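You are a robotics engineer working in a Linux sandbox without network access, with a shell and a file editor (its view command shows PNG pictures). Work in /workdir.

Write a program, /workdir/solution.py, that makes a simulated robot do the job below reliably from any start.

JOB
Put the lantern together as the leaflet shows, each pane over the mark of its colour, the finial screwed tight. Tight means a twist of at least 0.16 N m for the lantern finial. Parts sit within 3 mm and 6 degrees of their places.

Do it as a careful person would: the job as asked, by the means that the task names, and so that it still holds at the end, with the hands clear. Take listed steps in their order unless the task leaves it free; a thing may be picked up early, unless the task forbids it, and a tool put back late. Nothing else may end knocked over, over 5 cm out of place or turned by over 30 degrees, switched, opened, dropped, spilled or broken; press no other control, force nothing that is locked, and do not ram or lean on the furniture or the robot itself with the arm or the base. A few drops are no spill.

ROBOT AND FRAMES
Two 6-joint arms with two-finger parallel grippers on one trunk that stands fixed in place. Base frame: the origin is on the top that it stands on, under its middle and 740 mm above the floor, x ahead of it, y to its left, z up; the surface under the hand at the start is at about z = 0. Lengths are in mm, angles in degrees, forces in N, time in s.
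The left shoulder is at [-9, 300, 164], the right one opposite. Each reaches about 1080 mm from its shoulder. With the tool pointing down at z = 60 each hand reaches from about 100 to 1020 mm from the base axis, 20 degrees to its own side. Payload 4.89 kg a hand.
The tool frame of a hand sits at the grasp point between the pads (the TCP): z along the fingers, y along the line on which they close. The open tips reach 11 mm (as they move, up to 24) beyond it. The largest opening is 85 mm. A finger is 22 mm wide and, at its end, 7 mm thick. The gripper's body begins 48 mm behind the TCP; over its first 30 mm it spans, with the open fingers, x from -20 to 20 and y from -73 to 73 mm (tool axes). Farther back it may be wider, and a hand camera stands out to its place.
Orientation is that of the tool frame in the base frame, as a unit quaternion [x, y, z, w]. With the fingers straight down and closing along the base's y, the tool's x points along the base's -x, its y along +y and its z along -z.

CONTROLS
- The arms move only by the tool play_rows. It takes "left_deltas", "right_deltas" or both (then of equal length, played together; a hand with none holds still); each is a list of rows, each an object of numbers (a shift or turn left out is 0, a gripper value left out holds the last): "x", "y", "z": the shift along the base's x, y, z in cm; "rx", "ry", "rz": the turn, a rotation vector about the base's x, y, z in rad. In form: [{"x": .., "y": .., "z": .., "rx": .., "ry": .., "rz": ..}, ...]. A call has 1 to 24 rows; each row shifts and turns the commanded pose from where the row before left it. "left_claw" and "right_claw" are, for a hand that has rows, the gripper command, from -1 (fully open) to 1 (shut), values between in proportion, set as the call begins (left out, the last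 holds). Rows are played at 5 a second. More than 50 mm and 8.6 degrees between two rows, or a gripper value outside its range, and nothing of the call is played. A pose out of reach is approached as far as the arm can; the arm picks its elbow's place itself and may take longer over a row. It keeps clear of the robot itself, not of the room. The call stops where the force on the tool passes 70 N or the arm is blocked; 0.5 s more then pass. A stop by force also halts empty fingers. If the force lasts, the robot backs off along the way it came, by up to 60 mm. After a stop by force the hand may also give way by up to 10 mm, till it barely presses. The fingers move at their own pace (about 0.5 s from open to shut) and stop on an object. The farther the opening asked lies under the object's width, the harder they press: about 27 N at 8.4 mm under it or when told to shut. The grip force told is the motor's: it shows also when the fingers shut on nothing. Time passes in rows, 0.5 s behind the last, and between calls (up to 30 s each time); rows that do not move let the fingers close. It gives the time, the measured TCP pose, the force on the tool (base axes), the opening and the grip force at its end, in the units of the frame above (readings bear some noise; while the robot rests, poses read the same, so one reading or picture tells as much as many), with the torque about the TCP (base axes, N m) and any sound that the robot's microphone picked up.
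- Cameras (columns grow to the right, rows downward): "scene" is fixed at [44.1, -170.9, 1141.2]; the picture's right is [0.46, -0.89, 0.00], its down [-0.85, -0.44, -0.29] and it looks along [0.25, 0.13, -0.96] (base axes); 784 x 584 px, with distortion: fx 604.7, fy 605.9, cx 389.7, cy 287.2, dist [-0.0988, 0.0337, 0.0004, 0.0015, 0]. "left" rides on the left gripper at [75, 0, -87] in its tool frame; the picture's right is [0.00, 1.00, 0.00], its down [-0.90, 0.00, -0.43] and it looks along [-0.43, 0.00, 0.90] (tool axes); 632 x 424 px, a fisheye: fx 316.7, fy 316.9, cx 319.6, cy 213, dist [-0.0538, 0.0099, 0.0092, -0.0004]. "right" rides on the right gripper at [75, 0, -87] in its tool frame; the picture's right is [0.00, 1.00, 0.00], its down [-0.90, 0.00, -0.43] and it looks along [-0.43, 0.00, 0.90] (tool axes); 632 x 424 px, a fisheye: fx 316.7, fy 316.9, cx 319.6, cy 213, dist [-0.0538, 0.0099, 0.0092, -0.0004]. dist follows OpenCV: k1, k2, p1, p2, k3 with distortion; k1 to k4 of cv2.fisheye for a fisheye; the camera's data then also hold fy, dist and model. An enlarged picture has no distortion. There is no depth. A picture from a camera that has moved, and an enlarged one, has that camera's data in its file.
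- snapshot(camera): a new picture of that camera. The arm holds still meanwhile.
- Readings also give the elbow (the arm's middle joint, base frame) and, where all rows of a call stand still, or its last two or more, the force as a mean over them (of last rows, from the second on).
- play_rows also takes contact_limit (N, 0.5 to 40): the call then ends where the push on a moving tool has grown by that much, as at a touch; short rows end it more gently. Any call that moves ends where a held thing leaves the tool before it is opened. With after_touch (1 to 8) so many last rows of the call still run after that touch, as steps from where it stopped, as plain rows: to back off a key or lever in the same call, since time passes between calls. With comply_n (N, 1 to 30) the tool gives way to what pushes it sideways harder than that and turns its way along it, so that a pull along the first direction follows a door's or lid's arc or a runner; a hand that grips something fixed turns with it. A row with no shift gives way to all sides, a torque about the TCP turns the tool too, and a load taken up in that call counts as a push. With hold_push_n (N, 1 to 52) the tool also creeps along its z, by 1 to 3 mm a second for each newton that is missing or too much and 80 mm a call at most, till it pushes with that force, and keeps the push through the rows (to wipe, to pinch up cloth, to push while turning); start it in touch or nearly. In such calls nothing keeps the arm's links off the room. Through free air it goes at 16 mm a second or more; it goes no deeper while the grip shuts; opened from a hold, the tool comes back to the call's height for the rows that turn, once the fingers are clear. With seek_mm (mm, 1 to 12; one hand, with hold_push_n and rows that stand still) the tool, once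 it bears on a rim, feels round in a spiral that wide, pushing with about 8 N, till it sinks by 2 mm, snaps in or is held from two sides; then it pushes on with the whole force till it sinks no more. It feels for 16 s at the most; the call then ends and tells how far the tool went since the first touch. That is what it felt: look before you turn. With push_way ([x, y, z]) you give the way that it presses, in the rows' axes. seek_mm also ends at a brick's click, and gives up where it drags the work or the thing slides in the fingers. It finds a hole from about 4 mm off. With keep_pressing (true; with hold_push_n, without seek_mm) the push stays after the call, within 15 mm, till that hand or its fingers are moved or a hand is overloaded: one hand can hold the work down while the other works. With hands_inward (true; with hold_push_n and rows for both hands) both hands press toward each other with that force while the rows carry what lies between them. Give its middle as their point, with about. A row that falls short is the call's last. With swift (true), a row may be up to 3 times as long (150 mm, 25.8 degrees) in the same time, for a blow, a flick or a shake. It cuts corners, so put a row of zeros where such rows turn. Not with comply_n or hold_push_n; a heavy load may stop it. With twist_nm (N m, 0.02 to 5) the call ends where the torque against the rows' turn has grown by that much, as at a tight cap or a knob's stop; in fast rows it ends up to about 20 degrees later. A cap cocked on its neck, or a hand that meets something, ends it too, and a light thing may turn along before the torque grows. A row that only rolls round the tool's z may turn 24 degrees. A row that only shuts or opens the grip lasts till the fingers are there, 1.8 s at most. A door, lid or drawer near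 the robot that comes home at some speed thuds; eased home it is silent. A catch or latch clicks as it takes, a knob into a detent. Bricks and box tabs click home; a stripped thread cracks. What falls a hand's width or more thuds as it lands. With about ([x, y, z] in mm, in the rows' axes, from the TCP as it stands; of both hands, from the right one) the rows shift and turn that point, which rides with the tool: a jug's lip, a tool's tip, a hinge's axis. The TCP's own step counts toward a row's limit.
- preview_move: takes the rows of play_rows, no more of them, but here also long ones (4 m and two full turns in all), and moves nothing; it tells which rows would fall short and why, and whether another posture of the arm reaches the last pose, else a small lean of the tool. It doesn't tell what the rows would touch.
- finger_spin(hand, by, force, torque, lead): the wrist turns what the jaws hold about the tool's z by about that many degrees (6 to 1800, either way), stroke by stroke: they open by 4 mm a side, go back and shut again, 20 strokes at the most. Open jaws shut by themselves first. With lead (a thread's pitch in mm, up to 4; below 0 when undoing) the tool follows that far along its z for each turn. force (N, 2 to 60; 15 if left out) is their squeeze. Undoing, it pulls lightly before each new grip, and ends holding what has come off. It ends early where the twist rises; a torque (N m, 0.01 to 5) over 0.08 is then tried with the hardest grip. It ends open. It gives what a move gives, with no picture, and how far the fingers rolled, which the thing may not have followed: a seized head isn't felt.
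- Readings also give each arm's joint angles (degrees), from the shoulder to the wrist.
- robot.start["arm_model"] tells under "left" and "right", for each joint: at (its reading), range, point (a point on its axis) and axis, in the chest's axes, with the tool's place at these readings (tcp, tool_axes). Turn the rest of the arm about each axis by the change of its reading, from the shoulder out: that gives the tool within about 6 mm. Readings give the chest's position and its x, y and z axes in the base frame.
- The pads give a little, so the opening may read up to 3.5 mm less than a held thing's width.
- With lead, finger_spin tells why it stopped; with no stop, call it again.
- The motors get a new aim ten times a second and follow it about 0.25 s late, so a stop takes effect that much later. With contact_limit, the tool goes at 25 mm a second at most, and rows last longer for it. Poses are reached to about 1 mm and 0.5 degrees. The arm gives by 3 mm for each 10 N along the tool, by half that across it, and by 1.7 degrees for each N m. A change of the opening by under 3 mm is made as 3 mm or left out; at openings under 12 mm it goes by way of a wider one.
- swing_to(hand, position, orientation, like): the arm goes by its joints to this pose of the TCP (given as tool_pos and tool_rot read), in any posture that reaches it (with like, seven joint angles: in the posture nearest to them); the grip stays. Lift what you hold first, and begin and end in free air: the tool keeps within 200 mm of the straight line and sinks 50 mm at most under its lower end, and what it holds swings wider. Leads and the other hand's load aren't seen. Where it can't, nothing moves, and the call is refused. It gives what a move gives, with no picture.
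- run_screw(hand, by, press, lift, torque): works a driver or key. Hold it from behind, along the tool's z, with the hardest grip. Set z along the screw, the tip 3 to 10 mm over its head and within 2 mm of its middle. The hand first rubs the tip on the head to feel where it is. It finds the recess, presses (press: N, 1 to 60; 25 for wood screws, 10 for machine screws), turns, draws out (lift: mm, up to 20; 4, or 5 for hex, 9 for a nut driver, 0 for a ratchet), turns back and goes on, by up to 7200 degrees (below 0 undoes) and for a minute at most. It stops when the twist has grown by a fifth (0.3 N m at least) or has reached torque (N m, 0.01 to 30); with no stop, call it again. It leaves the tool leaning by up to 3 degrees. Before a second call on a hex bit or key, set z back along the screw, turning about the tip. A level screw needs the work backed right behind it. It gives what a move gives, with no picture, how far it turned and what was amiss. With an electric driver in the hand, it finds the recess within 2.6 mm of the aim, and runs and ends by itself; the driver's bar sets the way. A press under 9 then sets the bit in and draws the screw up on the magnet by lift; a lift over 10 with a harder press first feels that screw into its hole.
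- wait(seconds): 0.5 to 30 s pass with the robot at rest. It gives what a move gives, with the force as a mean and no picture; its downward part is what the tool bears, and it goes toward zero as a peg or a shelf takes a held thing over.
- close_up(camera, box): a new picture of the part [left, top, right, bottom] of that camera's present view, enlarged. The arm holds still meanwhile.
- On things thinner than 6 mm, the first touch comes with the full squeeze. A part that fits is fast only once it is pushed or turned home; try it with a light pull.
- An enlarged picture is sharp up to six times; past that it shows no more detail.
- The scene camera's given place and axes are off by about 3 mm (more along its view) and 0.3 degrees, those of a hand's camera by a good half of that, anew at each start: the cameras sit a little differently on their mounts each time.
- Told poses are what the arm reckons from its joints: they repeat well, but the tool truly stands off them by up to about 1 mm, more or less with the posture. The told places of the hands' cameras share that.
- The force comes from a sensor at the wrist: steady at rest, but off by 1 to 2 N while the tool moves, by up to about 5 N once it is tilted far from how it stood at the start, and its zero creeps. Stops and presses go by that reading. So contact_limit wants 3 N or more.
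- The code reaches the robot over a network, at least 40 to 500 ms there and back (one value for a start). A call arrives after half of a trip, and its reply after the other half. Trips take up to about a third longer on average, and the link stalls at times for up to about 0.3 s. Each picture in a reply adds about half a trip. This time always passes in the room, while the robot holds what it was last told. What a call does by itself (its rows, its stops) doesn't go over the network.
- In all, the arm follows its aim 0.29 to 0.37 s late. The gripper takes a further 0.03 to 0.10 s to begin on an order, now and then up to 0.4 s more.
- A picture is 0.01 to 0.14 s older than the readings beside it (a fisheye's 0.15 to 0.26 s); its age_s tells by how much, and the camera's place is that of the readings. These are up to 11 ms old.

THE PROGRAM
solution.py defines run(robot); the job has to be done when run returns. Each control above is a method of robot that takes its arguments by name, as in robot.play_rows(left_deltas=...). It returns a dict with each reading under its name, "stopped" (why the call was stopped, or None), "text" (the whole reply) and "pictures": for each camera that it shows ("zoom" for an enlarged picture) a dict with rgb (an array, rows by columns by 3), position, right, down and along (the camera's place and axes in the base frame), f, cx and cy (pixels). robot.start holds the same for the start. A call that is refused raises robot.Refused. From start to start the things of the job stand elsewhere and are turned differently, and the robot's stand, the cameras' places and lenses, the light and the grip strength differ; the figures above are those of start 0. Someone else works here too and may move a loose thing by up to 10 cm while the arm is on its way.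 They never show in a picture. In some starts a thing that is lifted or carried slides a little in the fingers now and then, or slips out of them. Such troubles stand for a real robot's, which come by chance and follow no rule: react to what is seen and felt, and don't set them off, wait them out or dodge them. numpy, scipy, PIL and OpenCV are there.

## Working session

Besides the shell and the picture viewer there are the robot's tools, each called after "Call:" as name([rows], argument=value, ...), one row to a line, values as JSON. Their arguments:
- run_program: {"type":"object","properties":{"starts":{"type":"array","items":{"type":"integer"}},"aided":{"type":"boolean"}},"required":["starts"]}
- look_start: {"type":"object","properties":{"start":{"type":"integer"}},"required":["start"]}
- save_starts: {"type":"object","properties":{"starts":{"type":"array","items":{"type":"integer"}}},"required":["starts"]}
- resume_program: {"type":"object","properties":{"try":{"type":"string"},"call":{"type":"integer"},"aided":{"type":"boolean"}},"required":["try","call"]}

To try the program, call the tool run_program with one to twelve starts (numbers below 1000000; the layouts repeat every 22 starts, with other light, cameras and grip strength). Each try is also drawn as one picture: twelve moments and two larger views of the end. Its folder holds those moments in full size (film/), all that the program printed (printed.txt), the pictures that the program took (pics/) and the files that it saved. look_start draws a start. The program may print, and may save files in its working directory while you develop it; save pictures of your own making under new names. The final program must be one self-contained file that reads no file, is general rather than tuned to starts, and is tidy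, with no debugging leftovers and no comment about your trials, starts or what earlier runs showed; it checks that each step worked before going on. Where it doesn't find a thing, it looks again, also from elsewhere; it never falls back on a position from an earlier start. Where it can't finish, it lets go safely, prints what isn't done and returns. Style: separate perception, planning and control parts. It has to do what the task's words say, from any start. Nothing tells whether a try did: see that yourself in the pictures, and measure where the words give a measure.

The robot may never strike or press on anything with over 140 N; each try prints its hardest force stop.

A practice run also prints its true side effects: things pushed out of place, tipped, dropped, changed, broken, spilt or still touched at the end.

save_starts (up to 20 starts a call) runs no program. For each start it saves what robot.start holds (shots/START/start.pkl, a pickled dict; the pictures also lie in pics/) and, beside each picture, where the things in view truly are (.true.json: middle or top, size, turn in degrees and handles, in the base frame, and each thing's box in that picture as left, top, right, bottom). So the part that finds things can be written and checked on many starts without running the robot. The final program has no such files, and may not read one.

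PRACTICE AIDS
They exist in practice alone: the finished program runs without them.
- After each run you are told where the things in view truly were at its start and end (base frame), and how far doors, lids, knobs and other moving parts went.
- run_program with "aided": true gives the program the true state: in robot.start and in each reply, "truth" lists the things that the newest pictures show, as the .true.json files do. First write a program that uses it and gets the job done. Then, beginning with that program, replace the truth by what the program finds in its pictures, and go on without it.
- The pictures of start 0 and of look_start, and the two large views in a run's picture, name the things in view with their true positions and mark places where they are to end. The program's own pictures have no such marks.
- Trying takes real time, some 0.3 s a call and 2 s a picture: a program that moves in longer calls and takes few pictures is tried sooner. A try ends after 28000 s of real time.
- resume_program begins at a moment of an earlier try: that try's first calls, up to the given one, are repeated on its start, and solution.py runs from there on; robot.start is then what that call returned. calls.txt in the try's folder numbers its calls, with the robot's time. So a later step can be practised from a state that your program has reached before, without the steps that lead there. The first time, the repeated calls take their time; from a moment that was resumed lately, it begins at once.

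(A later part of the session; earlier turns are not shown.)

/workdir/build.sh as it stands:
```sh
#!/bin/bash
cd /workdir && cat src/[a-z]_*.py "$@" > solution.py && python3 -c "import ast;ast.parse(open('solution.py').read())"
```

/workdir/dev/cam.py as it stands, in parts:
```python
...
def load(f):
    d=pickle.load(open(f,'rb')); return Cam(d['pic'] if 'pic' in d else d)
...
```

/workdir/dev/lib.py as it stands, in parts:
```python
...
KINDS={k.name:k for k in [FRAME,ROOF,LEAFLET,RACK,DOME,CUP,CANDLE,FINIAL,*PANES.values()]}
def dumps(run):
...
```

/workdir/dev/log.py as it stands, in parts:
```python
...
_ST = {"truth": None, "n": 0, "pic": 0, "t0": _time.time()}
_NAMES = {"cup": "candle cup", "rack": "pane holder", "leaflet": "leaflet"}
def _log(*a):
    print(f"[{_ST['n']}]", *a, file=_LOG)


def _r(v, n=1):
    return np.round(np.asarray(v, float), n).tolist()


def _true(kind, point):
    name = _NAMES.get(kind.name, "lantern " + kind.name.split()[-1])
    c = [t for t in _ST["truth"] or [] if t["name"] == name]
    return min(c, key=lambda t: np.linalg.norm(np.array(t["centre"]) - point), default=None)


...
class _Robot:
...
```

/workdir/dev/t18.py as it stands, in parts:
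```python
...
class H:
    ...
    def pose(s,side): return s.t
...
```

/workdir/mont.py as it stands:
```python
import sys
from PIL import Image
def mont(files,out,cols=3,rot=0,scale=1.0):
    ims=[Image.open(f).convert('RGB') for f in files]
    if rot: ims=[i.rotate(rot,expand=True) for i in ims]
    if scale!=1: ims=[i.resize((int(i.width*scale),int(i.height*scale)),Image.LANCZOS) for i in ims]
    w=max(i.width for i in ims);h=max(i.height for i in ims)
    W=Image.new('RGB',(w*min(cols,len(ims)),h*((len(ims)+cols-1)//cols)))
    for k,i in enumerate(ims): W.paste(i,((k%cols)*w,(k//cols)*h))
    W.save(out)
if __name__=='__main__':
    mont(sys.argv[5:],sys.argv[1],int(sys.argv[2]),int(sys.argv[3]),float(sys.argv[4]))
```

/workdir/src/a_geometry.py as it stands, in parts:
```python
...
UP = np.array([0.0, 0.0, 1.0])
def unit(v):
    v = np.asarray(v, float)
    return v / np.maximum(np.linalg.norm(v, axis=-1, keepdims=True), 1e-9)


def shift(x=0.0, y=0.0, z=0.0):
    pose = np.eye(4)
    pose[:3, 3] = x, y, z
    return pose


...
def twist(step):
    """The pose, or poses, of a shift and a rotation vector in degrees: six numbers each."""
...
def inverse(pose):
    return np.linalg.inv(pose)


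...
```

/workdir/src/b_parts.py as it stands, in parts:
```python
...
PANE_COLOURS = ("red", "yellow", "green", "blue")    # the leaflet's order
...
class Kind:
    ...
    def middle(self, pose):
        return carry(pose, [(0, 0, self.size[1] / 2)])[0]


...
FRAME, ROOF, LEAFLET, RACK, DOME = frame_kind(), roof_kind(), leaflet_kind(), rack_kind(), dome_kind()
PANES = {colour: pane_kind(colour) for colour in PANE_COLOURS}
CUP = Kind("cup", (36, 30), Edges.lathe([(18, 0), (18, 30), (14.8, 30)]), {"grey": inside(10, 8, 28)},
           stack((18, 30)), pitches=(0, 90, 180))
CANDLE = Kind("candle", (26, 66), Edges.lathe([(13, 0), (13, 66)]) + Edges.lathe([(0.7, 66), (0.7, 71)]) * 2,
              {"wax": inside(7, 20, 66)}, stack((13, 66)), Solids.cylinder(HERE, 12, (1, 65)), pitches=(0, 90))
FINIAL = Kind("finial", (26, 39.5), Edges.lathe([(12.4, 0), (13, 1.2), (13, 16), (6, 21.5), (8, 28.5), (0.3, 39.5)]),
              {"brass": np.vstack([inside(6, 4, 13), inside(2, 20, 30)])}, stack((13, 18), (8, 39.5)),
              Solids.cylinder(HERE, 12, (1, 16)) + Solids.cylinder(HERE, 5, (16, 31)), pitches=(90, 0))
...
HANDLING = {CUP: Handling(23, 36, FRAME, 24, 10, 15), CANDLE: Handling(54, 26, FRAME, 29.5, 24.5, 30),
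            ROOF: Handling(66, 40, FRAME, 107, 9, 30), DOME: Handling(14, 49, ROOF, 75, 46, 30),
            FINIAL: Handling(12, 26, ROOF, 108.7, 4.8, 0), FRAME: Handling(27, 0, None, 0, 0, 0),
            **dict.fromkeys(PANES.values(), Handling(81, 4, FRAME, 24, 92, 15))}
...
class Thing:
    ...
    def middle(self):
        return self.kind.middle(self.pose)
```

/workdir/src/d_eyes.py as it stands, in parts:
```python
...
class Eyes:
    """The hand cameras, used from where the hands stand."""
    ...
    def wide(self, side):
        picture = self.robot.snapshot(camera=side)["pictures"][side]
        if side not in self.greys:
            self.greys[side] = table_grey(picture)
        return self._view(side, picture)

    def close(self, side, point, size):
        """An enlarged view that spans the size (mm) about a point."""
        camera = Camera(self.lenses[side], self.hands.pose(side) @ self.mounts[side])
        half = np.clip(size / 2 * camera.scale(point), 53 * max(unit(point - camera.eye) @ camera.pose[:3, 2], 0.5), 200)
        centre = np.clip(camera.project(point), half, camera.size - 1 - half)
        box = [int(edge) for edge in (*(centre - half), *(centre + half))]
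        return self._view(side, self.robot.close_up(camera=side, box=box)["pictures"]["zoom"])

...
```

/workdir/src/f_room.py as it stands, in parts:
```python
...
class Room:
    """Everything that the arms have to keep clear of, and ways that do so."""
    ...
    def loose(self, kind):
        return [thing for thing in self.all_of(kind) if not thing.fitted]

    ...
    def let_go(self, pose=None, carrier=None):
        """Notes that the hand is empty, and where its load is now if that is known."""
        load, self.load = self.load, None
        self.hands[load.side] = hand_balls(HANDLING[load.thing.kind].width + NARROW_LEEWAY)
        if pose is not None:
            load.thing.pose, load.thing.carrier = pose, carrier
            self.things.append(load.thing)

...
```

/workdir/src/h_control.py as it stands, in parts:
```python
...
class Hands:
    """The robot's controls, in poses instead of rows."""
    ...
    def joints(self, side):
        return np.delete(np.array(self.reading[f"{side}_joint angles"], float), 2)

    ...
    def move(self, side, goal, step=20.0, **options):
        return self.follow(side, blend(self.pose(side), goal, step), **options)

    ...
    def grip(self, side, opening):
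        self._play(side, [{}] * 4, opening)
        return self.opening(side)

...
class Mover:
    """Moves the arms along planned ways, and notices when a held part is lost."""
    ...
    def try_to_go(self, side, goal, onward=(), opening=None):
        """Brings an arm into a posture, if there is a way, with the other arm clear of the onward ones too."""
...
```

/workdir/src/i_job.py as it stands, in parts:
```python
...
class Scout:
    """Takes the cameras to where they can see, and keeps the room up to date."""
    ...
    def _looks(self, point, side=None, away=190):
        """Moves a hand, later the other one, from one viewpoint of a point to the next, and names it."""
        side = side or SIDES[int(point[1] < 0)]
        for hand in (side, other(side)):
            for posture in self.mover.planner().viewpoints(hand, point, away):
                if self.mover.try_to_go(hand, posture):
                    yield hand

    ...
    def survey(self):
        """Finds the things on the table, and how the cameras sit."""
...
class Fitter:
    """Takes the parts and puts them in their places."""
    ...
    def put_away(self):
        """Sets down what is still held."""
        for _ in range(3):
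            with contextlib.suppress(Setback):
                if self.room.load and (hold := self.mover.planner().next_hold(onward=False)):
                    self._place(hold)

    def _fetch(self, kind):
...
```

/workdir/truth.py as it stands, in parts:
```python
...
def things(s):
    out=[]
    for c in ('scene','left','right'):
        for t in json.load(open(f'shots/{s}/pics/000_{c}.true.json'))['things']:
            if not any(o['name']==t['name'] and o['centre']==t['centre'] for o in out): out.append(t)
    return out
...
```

```bash
cd /workdir && cat > dev/exp10.py <<'EOF'


# ---- experiment: let go of parts in mid-air and photograph where they end
def run(robot):
    robot = _Robot(robot)
    hands, room = Hands(robot), Room(robot.start)
    mover = Mover(hands, room)
    eyes = Eyes(robot, hands, room)
    scout = Scout(eyes, mover, room)
    fitter = Fitter(scout, mover, room)
    rng = np.random.default_rng(int(abs(robot.start["left_tool_pos"][0] * 10 + robot.start["pictures"]["left"]["rgb"].sum())))
    scout.survey()
    kinds = [DOME, FINIAL, CANDLE, CUP, DOME, DOME] + [PANES[c] for c in PANE_COLOURS] * 2
    for kind in kinds:
        try:
            if not room.loose(kind):
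                continue
            fitter._fetch(kind)
            side = room.load.side
            now = hands.pose(side)
            away = rng.choice([0, 10, 30, 60, 90]) * unit(np.r_[rng.normal(size=2), 0])
            goal = shift(*away[:2], rng.uniform(-20, 40) if kind not in PANES.values() else rng.uniform(0, 30)) @ now @ twist([0, 0, 0, *rng.normal(size=3) * 5])
            mover.try_to_go(side, room.arms[side].joints(goal))
            at = kind.middle(hands.pose(side) @ inverse(room.load.grip))
            hands.grip(side, HANDLING[kind].width + 12)
            room.let_go()
            hands.move(side, shift(z=60) @ hands.pose(side))
            robot.wait(seconds=3)
            eyes.wide(side)
            name = _NAMES.get(kind.name, "lantern " + kind.name.split()[-1])
            known = [t.middle() for t in room.things if t.kind in PANES.values()] + _ST.setdefault("gone", [])
            c = [t for t in _ST["truth"] if t["name"] == name and (kind not in PANES.values() or min([np.linalg.norm(np.array(t["centre"]) - k) for k in known] + [99]) > 12)]
            t = min(c, key=lambda t: np.linalg.norm(np.array(t["centre"]) - at), default=None)
            _log(f"DROP {kind.name} from {_r(at, 0)} -> {t}")
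            if t is None:
                continue
            point = np.array(t["centre"])
            _ST["gone"].append(point)
            for hand in itertools.islice(scout._looks(point * (1, 1, 0) + 15 * UP, side), 3):
                eyes.close(hand, point + np.r_[rng.normal(size=2) * 6, 0], max(kind.size) + 60)
                _log(f"VIEW {kind.name} {_true(kind, point)}")
            if kind is DOME and t["tilt"] < 3 and point[2] < 19:
                room.things.append(Thing(kind, shift(*point[:2])))
        except (Setback, Stuck) as e:
            _log(f"FAILED {kind.name} {e}")
            if room.load:
                fitter.put_away()
EOF
./build.sh dev/log.py dev/exp10.py
```

```text
(no output)
```

Call:
run_program(starts=[220,222,224,226], aided=true)

```text
start 220: the program ran to its end; ended at 896 s after 333 calls; force stops 0; side effects: none; picture: runs/035_start220/film.png
truly, at the start (base frame, mm): lantern frame middle [326.0, -89.0, 58.0], turned 148.0 degrees; lantern pane middle [238.0, -290.0, 58.0], turned 12.0 degrees; lantern pane middle [359.0, 127.0, 58.0], turned 11.0 degrees; lantern roof middle [186.0, 239.0, 61.0], turned -156.0 degrees; lantern pane middle [369.0, 80.0, 58.0], turned 11.0 degrees; lantern pane middle [228.0, -243.0, 58.0], turned 12.0 degrees; lantern candle middle [245.0, -566.0, 36.0], turned 7.0 degrees; lantern pane middle [350.0, 174.0, 58.0], turned 11.0 degrees; lantern pane middle [248.0, -337.0, 58.0], turned 12.0 degrees; lantern pane middle [341.0, 221.0, 58.0], turned 11.0 degrees; candle cup middle [373.0, -283.0, 15.0], turned -28.0 degrees; lantern dome middle [472.0, -248.0, 17.0], turned -145.0 degrees; lantern pane middle [258.0, -384.0, 58.0], turned 12.0 degrees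; lantern finial middle [391.0, -431.0, 13.0], turned -137.0 degrees; leaflet middle [626.0, -106.0, 133.0], turned -89.0 degrees; pane holder middle [355.0, 150.0, 14.0], turned -79.0 degrees
truly, at the end (base frame, mm):

start 222: the program ran to its end; ended at 834 s after 298 calls; force stops 0; side effects: ln dome on the floor; picture: runs/035_start222/film.png
truly, at the start (base frame, mm): lantern frame middle [286.0, -203.0, 58.0], turned -144.0 degrees; lantern pane middle [270.0, -415.0, 58.0], turned -2.0 degrees; lantern pane middle [351.0, -3.0, 58.0], turned 14.0 degrees; lantern roof middle [186.0, 151.0, 61.0], turned 0.0 degrees; lantern pane middle [363.0, -50.0, 58.0], turned 14.0 degrees; lantern pane middle [272.0, -367.0, 58.0], turned -2.0 degrees; lantern candle middle [196.0, -604.0, 36.0], turned 70.0 degrees; lantern pane middle [339.0, 43.0, 58.0], turned 14.0 degrees; lantern pane middle [268.0, -463.0, 58.0], turned -2.0 degrees; lantern pane middle [327.0, 90.0, 58.0], turned 14.0 degrees; candle cup middle [364.0, -516.0, 15.0], turned 56.0 degrees; lantern dome middle [387.0, -745.0, 17.0], turned -25.0 degrees; lantern pane middle [266.0, -511.0, 58.0], turned -2.0 degrees; lantern finial middle [371.0, -599.0, 13.0], turned -151.0 degrees; leaflet middle [531.0, -102.0, 133.0], turned -86.0 degrees; pane holder middle [345.0, 20.0, 14.0], turned -76.0 degrees
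truly, at the end (base frame, mm): lantern frame middle [286.0, -203.0, 58.0], turned -144.0 degrees; lantern pane middle [270.0, -415.0, 58.0], turned -2.0 degrees; lantern pane middle [211.0, -25.0, 20.0], turned 112.0 degrees; lantern roof middle [186.0, 151.0, 61.0], turned 0.0 degrees; lantern pane middle [270.0, 64.0, 2.0], turned 2.0 degrees; lantern pane middle [355.0, -324.0, 2.0], turned -63.0 degrees; lantern candle middle [247.0, -598.0, 13.0], turned 84.0 degrees; lantern pane middle [338.0, 48.0, 57.0], turned 14.0 degrees; lantern pane middle [402.0, -549.0, 20.0], turned 150.0 degrees; lantern pane middle [326.0, 35.0, 48.0], turned 63.0 degrees; candle cup middle [447.0, -459.0, 15.0], turned -141.0 degrees; lantern pane middle [315.0, -559.0, 19.0], turned 50.0 degrees; lantern finial middle [352.0, -624.0, 10.0], turned -61.0 degrees; pane holder middle [269.0, -439.0, 14.0], turned -92.0 degrees; leaflet middle [531.0, -102.0, 133.0], turned -86.0 degrees; pane holder middle [345.0, 20.0, 14.0], turned -76.0 degrees

start 224: the program ran to its end; ended at 893 s after 322 calls; force stops 0; side effects: none; picture: runs/035_start224/film.png
truly, at the start (base frame, mm): lantern frame middle [304.0, -140.0, 58.0], turned 58.0 degrees; lantern pane middle [324.0, -355.0, 58.0], turned 28.0 degrees; lantern pane middle [288.0, 61.0, 58.0], turned -7.0 degrees; lantern roof middle [355.0, 335.0, 61.0], turned 87.0 degrees; lantern pane middle [282.0, 13.0, 58.0], turned -7.0 degrees; lantern pane middle [302.0, -313.0, 58.0], turned 28.0 degrees; lantern candle middle [196.0, -361.0, 36.0], turned 25.0 degrees; lantern pane middle [294.0, 108.0, 58.0], turned -7.0 degrees; lantern pane middle [347.0, -397.0, 58.0], turned 28.0 degrees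; lantern pane middle [300.0, 156.0, 58.0], turned -7.0 degrees; candle cup middle [187.0, -581.0, 15.0], turned 129.0 degrees; lantern dome middle [472.0, -647.0, 17.0], turned 51.0 degrees; lantern pane middle [369.0, -440.0, 58.0], turned 28.0 degrees; lantern finial middle [258.0, -634.0, 13.0], turned -7.0 degrees; leaflet middle [585.0, -106.0, 133.0], turned -93.0 degrees; pane holder middle [291.0, 85.0, 14.0], turned -97.0 degrees
truly, at the end (base frame, mm): lantern frame middle [304.0, -140.0, 58.0], turned 58.0 degrees; lantern pane middle [216.0, -408.0, 2.0], turned -75.0 degrees; lantern pane middle [224.0, 126.0, 17.0], turned 44.0 degrees; lantern roof middle [355.0, 335.0, 61.0], turned 87.0 degrees; lantern pane middle [233.0, 56.0, 21.0], turned 30.0 degrees; lantern pane middle [392.0, -266.0, 2.0], turned -65.0 degrees; lantern candle middle [248.0, -518.0, 13.0], turned -75.0 degrees; lantern pane middle [361.0, 121.0, 20.0], turned -77.0 degrees; lantern pane middle [432.0, -330.0, 20.0], turned -70.0 degrees; lantern pane middle [399.0, 180.0, 2.0], turned -13.0 degrees; candle cup middle [154.0, -585.0, 18.0], turned 88.0 degrees; lantern dome middle [440.0, -584.0, 19.0], turned 24.0 degrees; lantern pane middle [234.0, -417.0, 6.0], turned 101.0 degrees; lantern finial middle [306.0, -597.0, 13.0], turned 85.0 degrees; pane holder middle [335.0, -376.0, 14.0], turned -62.0 degrees; leaflet middle [585.0, -106.0, 133.0], turned -93.0 degrees

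start 226: the program ran to its end; ended at 819 s after 286 calls; force stops 0; side effects: none; picture: runs/035_start226/film.png
truly, at the start (base frame, mm): lantern frame middle [313.0, 198.0, 58.0], turned 6.0 degrees; lantern pane middle [249.0, 21.0, 58.0], turned 36.0 degrees; lantern pane middle [388.0, 386.0, 58.0], turned 9.0 degrees; lantern roof middle [305.0, 673.0, 61.0], turned 93.0 degrees; lantern pane middle [396.0, 339.0, 58.0], turned 9.0 degrees; lantern pane middle [221.0, 60.0, 58.0], turned 36.0 degrees; lantern candle middle [166.0, -269.0, 36.0], turned 171.0 degrees; lantern pane middle [381.0, 434.0, 58.0], turned 9.0 degrees; lantern pane middle [277.0, -18.0, 58.0], turned 36.0 degrees; lantern pane middle [374.0, 481.0, 58.0], turned 9.0 degrees; candle cup middle [414.0, -194.0, 15.0], turned 87.0 degrees; lantern dome middle [334.0, -322.0, 17.0], turned 4.0 degrees; lantern pane middle [305.0, -57.0, 58.0], turned 36.0 degrees; lantern finial middle [493.0, -6.0, 13.0], turned -3.0 degrees; pane holder middle [263.0, 1.0, 14.0], turned -54.0 degrees; leaflet middle [607.0, 317.0, 133.0], turned -108.0 degrees
truly, at the end (base frame, mm): lantern frame middle [313.0, 198.0, 58.0], turned 6.0 degrees; lantern pane middle [173.0, 26.0, 46.0], turned 35.0 degrees; lantern pane middle [482.0, 417.0, 6.0], turned -96.0 degrees; lantern roof middle [305.0, 673.0, 61.0], turned 93.0 degrees; lantern pane middle [412.0, 300.0, 2.0], turned -82.0 degrees; lantern pane middle [279.0, 95.0, 27.0], turned -145.0 degrees; lantern candle middle [163.0, -273.0, 36.0], turned 161.0 degrees; lantern pane middle [502.0, 420.0, 2.0], turned 141.0 degrees; lantern pane middle [364.0, 50.0, 20.0], turned 45.0 degrees; lantern pane middle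 [377.0, 518.0, 22.0], turned 5.0 degrees; candle cup middle [521.0, -107.0, 18.0], turned 146.0 degrees; lantern dome middle [275.0, -354.0, 17.0], turned -108.0 degrees; lantern pane middle [330.0, 84.0, 2.0], turned -65.0 degrees; lantern finial middle [492.0, 10.0, 13.0], turned 90.0 degrees; leaflet middle [608.0, 317.0, 133.0], turned -108.0 degrees; pane holder middle [385.0, 410.0, 14.0], turned -81.0 degrees
```

```bash
cd /workdir; for r in runs/035_*; do echo == $r; grep -E "DROP|FAILED|left the tool" $r/log.txt | sed -e "s/'name': '[a-z ]*', //; s/'size': \[[^]]*\], //; s/\.0//g" | cut -c1-170; done
```

```text
== runs/035_start220
[83] DROP dome from [495, -191, 118] -> {'centre': [471, -125, 17], 'yaw': -40, 'tilt': 0, 'foot_top_z': [0, 34]}
[105] DROP finial from [413, -405, 97] -> {'centre': [427, -493, 13], 'yaw': -115, 'tilt': 90, 'foot_top_z': [-3, 29]}
[126] DROP candle from [248, -561, 104] -> {'centre': [253, -558, 36], 'yaw': 6, 'tilt': 0, 'foot_top_z': [0, 71]}
[148] DROP cup from [375, -284, 121] -> {'centre': [430, -307, 18], 'yaw': -110, 'tilt': 90, 'foot_top_z': [-3, 39]}
[171] DROP dome from [484, -182, 188] -> {'centre': [395, -239, 17], 'yaw': 10, 'tilt': 0, 'foot_top_z': [0, 34]}
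[192] DROP dome from [308, -256, 190] -> {'centre': [385, -262, 18], 'yaw': -178, 'tilt': 171, 'foot_top_z': [-4, 41]}
[215] DROP red pane from [379, 88, 191] -> {'centre': [369, 80, 58], 'yaw': 11, 'tilt': 0, 'foot_top_z': [12, 103]}
[238] DROP yellow pane from [343, 216, 176] -> {'centre': [341, 221, 58], 'yaw': 11, 'tilt': 0, 'foot_top_z': [12, 103]}
[250] FAILED green pane it is not where it was
[262] DROP blue pane from [350, 99, 184] -> {'centre': [359, 127, 58], 'yaw': 11, 'tilt': 0, 'foot_top_z': [12, 103]}
[285] DROP red pane from [230, -285, 183] -> {'centre': [238, -290, 58], 'yaw': 12, 'tilt': 0, 'foot_top_z': [12, 103]}
[295] FAILED yellow pane it is not where it was
[307] DROP green pane from [265, -382, 184] -> {'centre': [258, -384, 58], 'yaw': 12, 'tilt': 0, 'foot_top_z': [12, 103]}
[326] DROP blue pane from [270, -318, 180] -> {'centre': [248, -337, 58], 'yaw': 12, 'tilt': 0, 'foot_top_z': [12, 103]}
== runs/035_start222
[83] DROP dome from [387, -746, 101] -> {'centre': [3, -1064, -721], 'yaw': 14, 'tilt': 140, 'foot_top_z': [-755, -688]}
[103] DROP finial from [343, -601, 116] -> {'centre': [352, -624, 10], 'yaw': -61, 'tilt': 116, 'foot_top_z': [-15, 35]}
[124] DROP candle from [198, -593, 192] -> {'centre': [247, -598, 13], 'yaw': 84, 'tilt': 90, 'foot_top_z': [0, 26]}
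[145] DROP cup from [375, -517, 164] -> {'centre': [447, -459, 15], 'yaw': -141, 'tilt': 180, 'foot_top_z': [0, 30]}
[167] DROP red pane from [311, 20, 206] -> {'centre': [270, 64, 2], 'yaw': 2, 'tilt': 90, 'foot_top_z': [0, 4]}
[191] DROP yellow pane from [269, 20, 186] -> {'centre': [338, 48, 57], 'yaw': 14, 'tilt': 7, 'foot_top_z': [12, 103]}
[213] DROP green pane from [269, -502, 194] -> {'centre': [315, -559, 19], 'yaw': 49, 'tilt': 111, 'foot_top_z': [0, 37]}
[233] DROP blue pane from [292, 7, 184] -> {'centre': [326, 35, 48], 'yaw': 63, 'tilt': 90, 'foot_top_z': [28, 68]}
[257] DROP red pane from [271, -415, 169] -> {'centre': [270, -415, 58], 'yaw': -2, 'tilt': 0, 'foot_top_z': [12, 103]}
[270] DROP yellow pane from [270, -370, 204] -> {'centre': [355, -324, 2], 'yaw': -63, 'tilt': 90, 'foot_top_z': [0, 4]}
[290] DROP blue pane from [326, -529, 178] -> {'centre': [402, -549, 20], 'yaw': 150, 'tilt': 90, 'foot_top_z': [0, 40]}
== runs/035_start224
[74] DROP dome from [480, -640, 86] -> {'centre': [440, -584, 19], 'yaw': 24, 'tilt': 140, 'foot_top_z': [-10, 47]}
[95] DROP finial from [312, -613, 77] -> {'centre': [306, -597, 13], 'yaw': 85, 'tilt': 90, 'foot_top_z': [-3, 29]}
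[117] DROP candle from [272, -405, 147] -> {'centre': [222, -419, 13], 'yaw': 105, 'tilt': 90, 'foot_top_z': [-3, 29]}
[139] DROP cup from [105, -609, 106] -> {'centre': [154, -585, 18], 'yaw': 88, 'tilt': 91, 'foot_top_z': [-8, 43]}
[161] DROP red pane from [274, -1, 212] -> {'centre': [234, 56, 21], 'yaw': 31, 'tilt': 105, 'foot_top_z': [0, 41]}
[184] DROP yellow pane from [388, 132, 185] -> {'centre': [387, 131, 46], 'yaw': -16, 'tilt': 0, 'foot_top_z': [0, 91]}
[203] DROP green pane from [299, 95, 191] -> {'centre': [361, 121, 20], 'yaw': -77, 'tilt': 108, 'foot_top_z': [2, 38]}
[226] DROP blue pane from [278, 64, 201] -> {'centre': [224, 126, 17], 'yaw': 44, 'tilt': 106, 'foot_top_z': [0, 34]}
[249] DROP red pane from [288, -352, 183] -> {'centre': [216, -408, 2], 'yaw': -75, 'tilt': 90, 'foot_top_z': [0, 4]}
[272] DROP yellow pane from [334, -314, 184] -> {'centre': [392, -266, 2], 'yaw': -65, 'tilt': 90, 'foot_top_z': [0, 4]}
[293] DROP green pane from [317, -422, 182] -> {'centre': [234, -417, 6], 'yaw': 101, 'tilt': 90, 'foot_top_z': [4, 8]}
[313] DROP blue pane from [333, -366, 200] -> {'centre': [432, -330, 20], 'yaw': -70, 'tilt': 90, 'foot_top_z': [0, 40]}
== runs/035_start226
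[64]   STOP play_rows stopped in row 7 (left hand): the held thing left the tool; the commanded pose is now the measured one None
[64] FAILED dome it slipped out of the fingers
[77] DROP finial from [492, -7, 82] -> {'centre': [492, 10, 13], 'yaw': 90, 'tilt': 90, 'foot_top_z': [-3, 29]}
[99] DROP candle from [164, -271, 109] -> {'centre': [163, -273, 36], 'yaw': 161, 'tilt': 0, 'foot_top_z': [0, 71]}
[118] DROP cup from [495, -147, 78] -> {'centre': [521, -107, 18], 'yaw': 146, 'tilt': 90, 'foot_top_z': [-7, 43]}
[138] DROP red pane from [162, 17, 171] -> {'centre': [173, 26, 46], 'yaw': 35, 'tilt': 0, 'foot_top_z': [0, 91]}
[156] FAILED yellow pane the fingers did not close on it
[168] DROP green pane from [290, 34, 195] -> {'centre': [279, 95, 27], 'yaw': -145, 'tilt': 99, 'foot_top_z': [0, 54]}
[190] DROP blue pane from [285, -21, 195] -> {'centre': [364, 50, 20], 'yaw': 45, 'tilt': 90, 'foot_top_z': [0, 40]}
[212] DROP red pane from [357, 260, 189] -> {'centre': [412, 300, 2], 'yaw': -82, 'tilt': 90, 'foot_top_z': [0, 4]}
[234] DROP yellow pane from [373, 468, 179] -> {'centre': [377, 518, 22], 'yaw': 5, 'tilt': 116, 'foot_top_z': [0, 45]}
[255] DROP green pane from [441, 406, 189] -> {'centre': [501, 421, 2], 'yaw': 141, 'tilt': 90, 'foot_top_z': [0, 4]}
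[277] DROP blue pane from [396, 402, 189] -> {'centre': [482, 417, 6], 'yaw': -96, 'tilt': 90, 'foot_top_z': [4, 8]}
```

```bash
cd /workdir && cat > dev/drops.py <<'EOF'
exec(open('/workdir/dev/lib2.py').read())
import re
def drops():
    out=[]
    for run in sorted(glob.glob('/workdir/runs/035_*')):
        D=dumps(run); cur=None
        for l in open(run+'/log.txt'):
            if m:=re.match(r'\[(\d+)\] DROP (.*?) from (\[.*?\]) -> (.*)',l):
                cur=dict(run=run[-3:],n=int(m[1]),kind=KINDS[m[2]],at=np.array(eval(m[3])),wide=D[int(m[1])],views=[]); out.append(cur)
            if m:=re.match(r'\[(\d+)\] VIEW .*? (\{.*)',l):
                cur['views'].append(D[int(m[1])]); cur['t']=eval(m[2])
    return [c for c in out if c['views'] and 0<c['t']['centre'][2]<56]
EOF
cat > dev/t19.py <<'EOF'
exec(open('/workdir/dev/drops.py').read())
from mont import mont
C=[c for c in drops() if 'pane' in c['kind'].name]
print([(c['run'],c['n'],c['kind'].name[0],int(c['t']['centre'][2])) for c in C])
mont([c['views'][0]['file'] for c in C],'/workdir/pics/m.png',6,0,0.45)
EOF
python3 dev/t19.py
```

```text
[('222', 167, 'r', 2), ('222', 213, 'g', 19), ('222', 233, 'b', 48), ('222', 270, 'y', 2), ('222', 290, 'b', 20), ('224', 161, 'r', 21), ('224', 184, 'y', 46), ('224', 203, 'g', 20), ('224', 226, 'b', 17), ('224', 249, 'r', 2), ('224', 272, 'y', 2), ('224', 293, 'g', 6), ('224', 313, 'b', 20), ('226', 138, 'r', 46), ('226', 168, 'g', 27), ('226', 190, 'b', 20), ('226', 212, 'r', 2), ('226', 234, 'y', 22), ('226', 255, 'g', 2), ('226', 277, 'b', 6)]
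```

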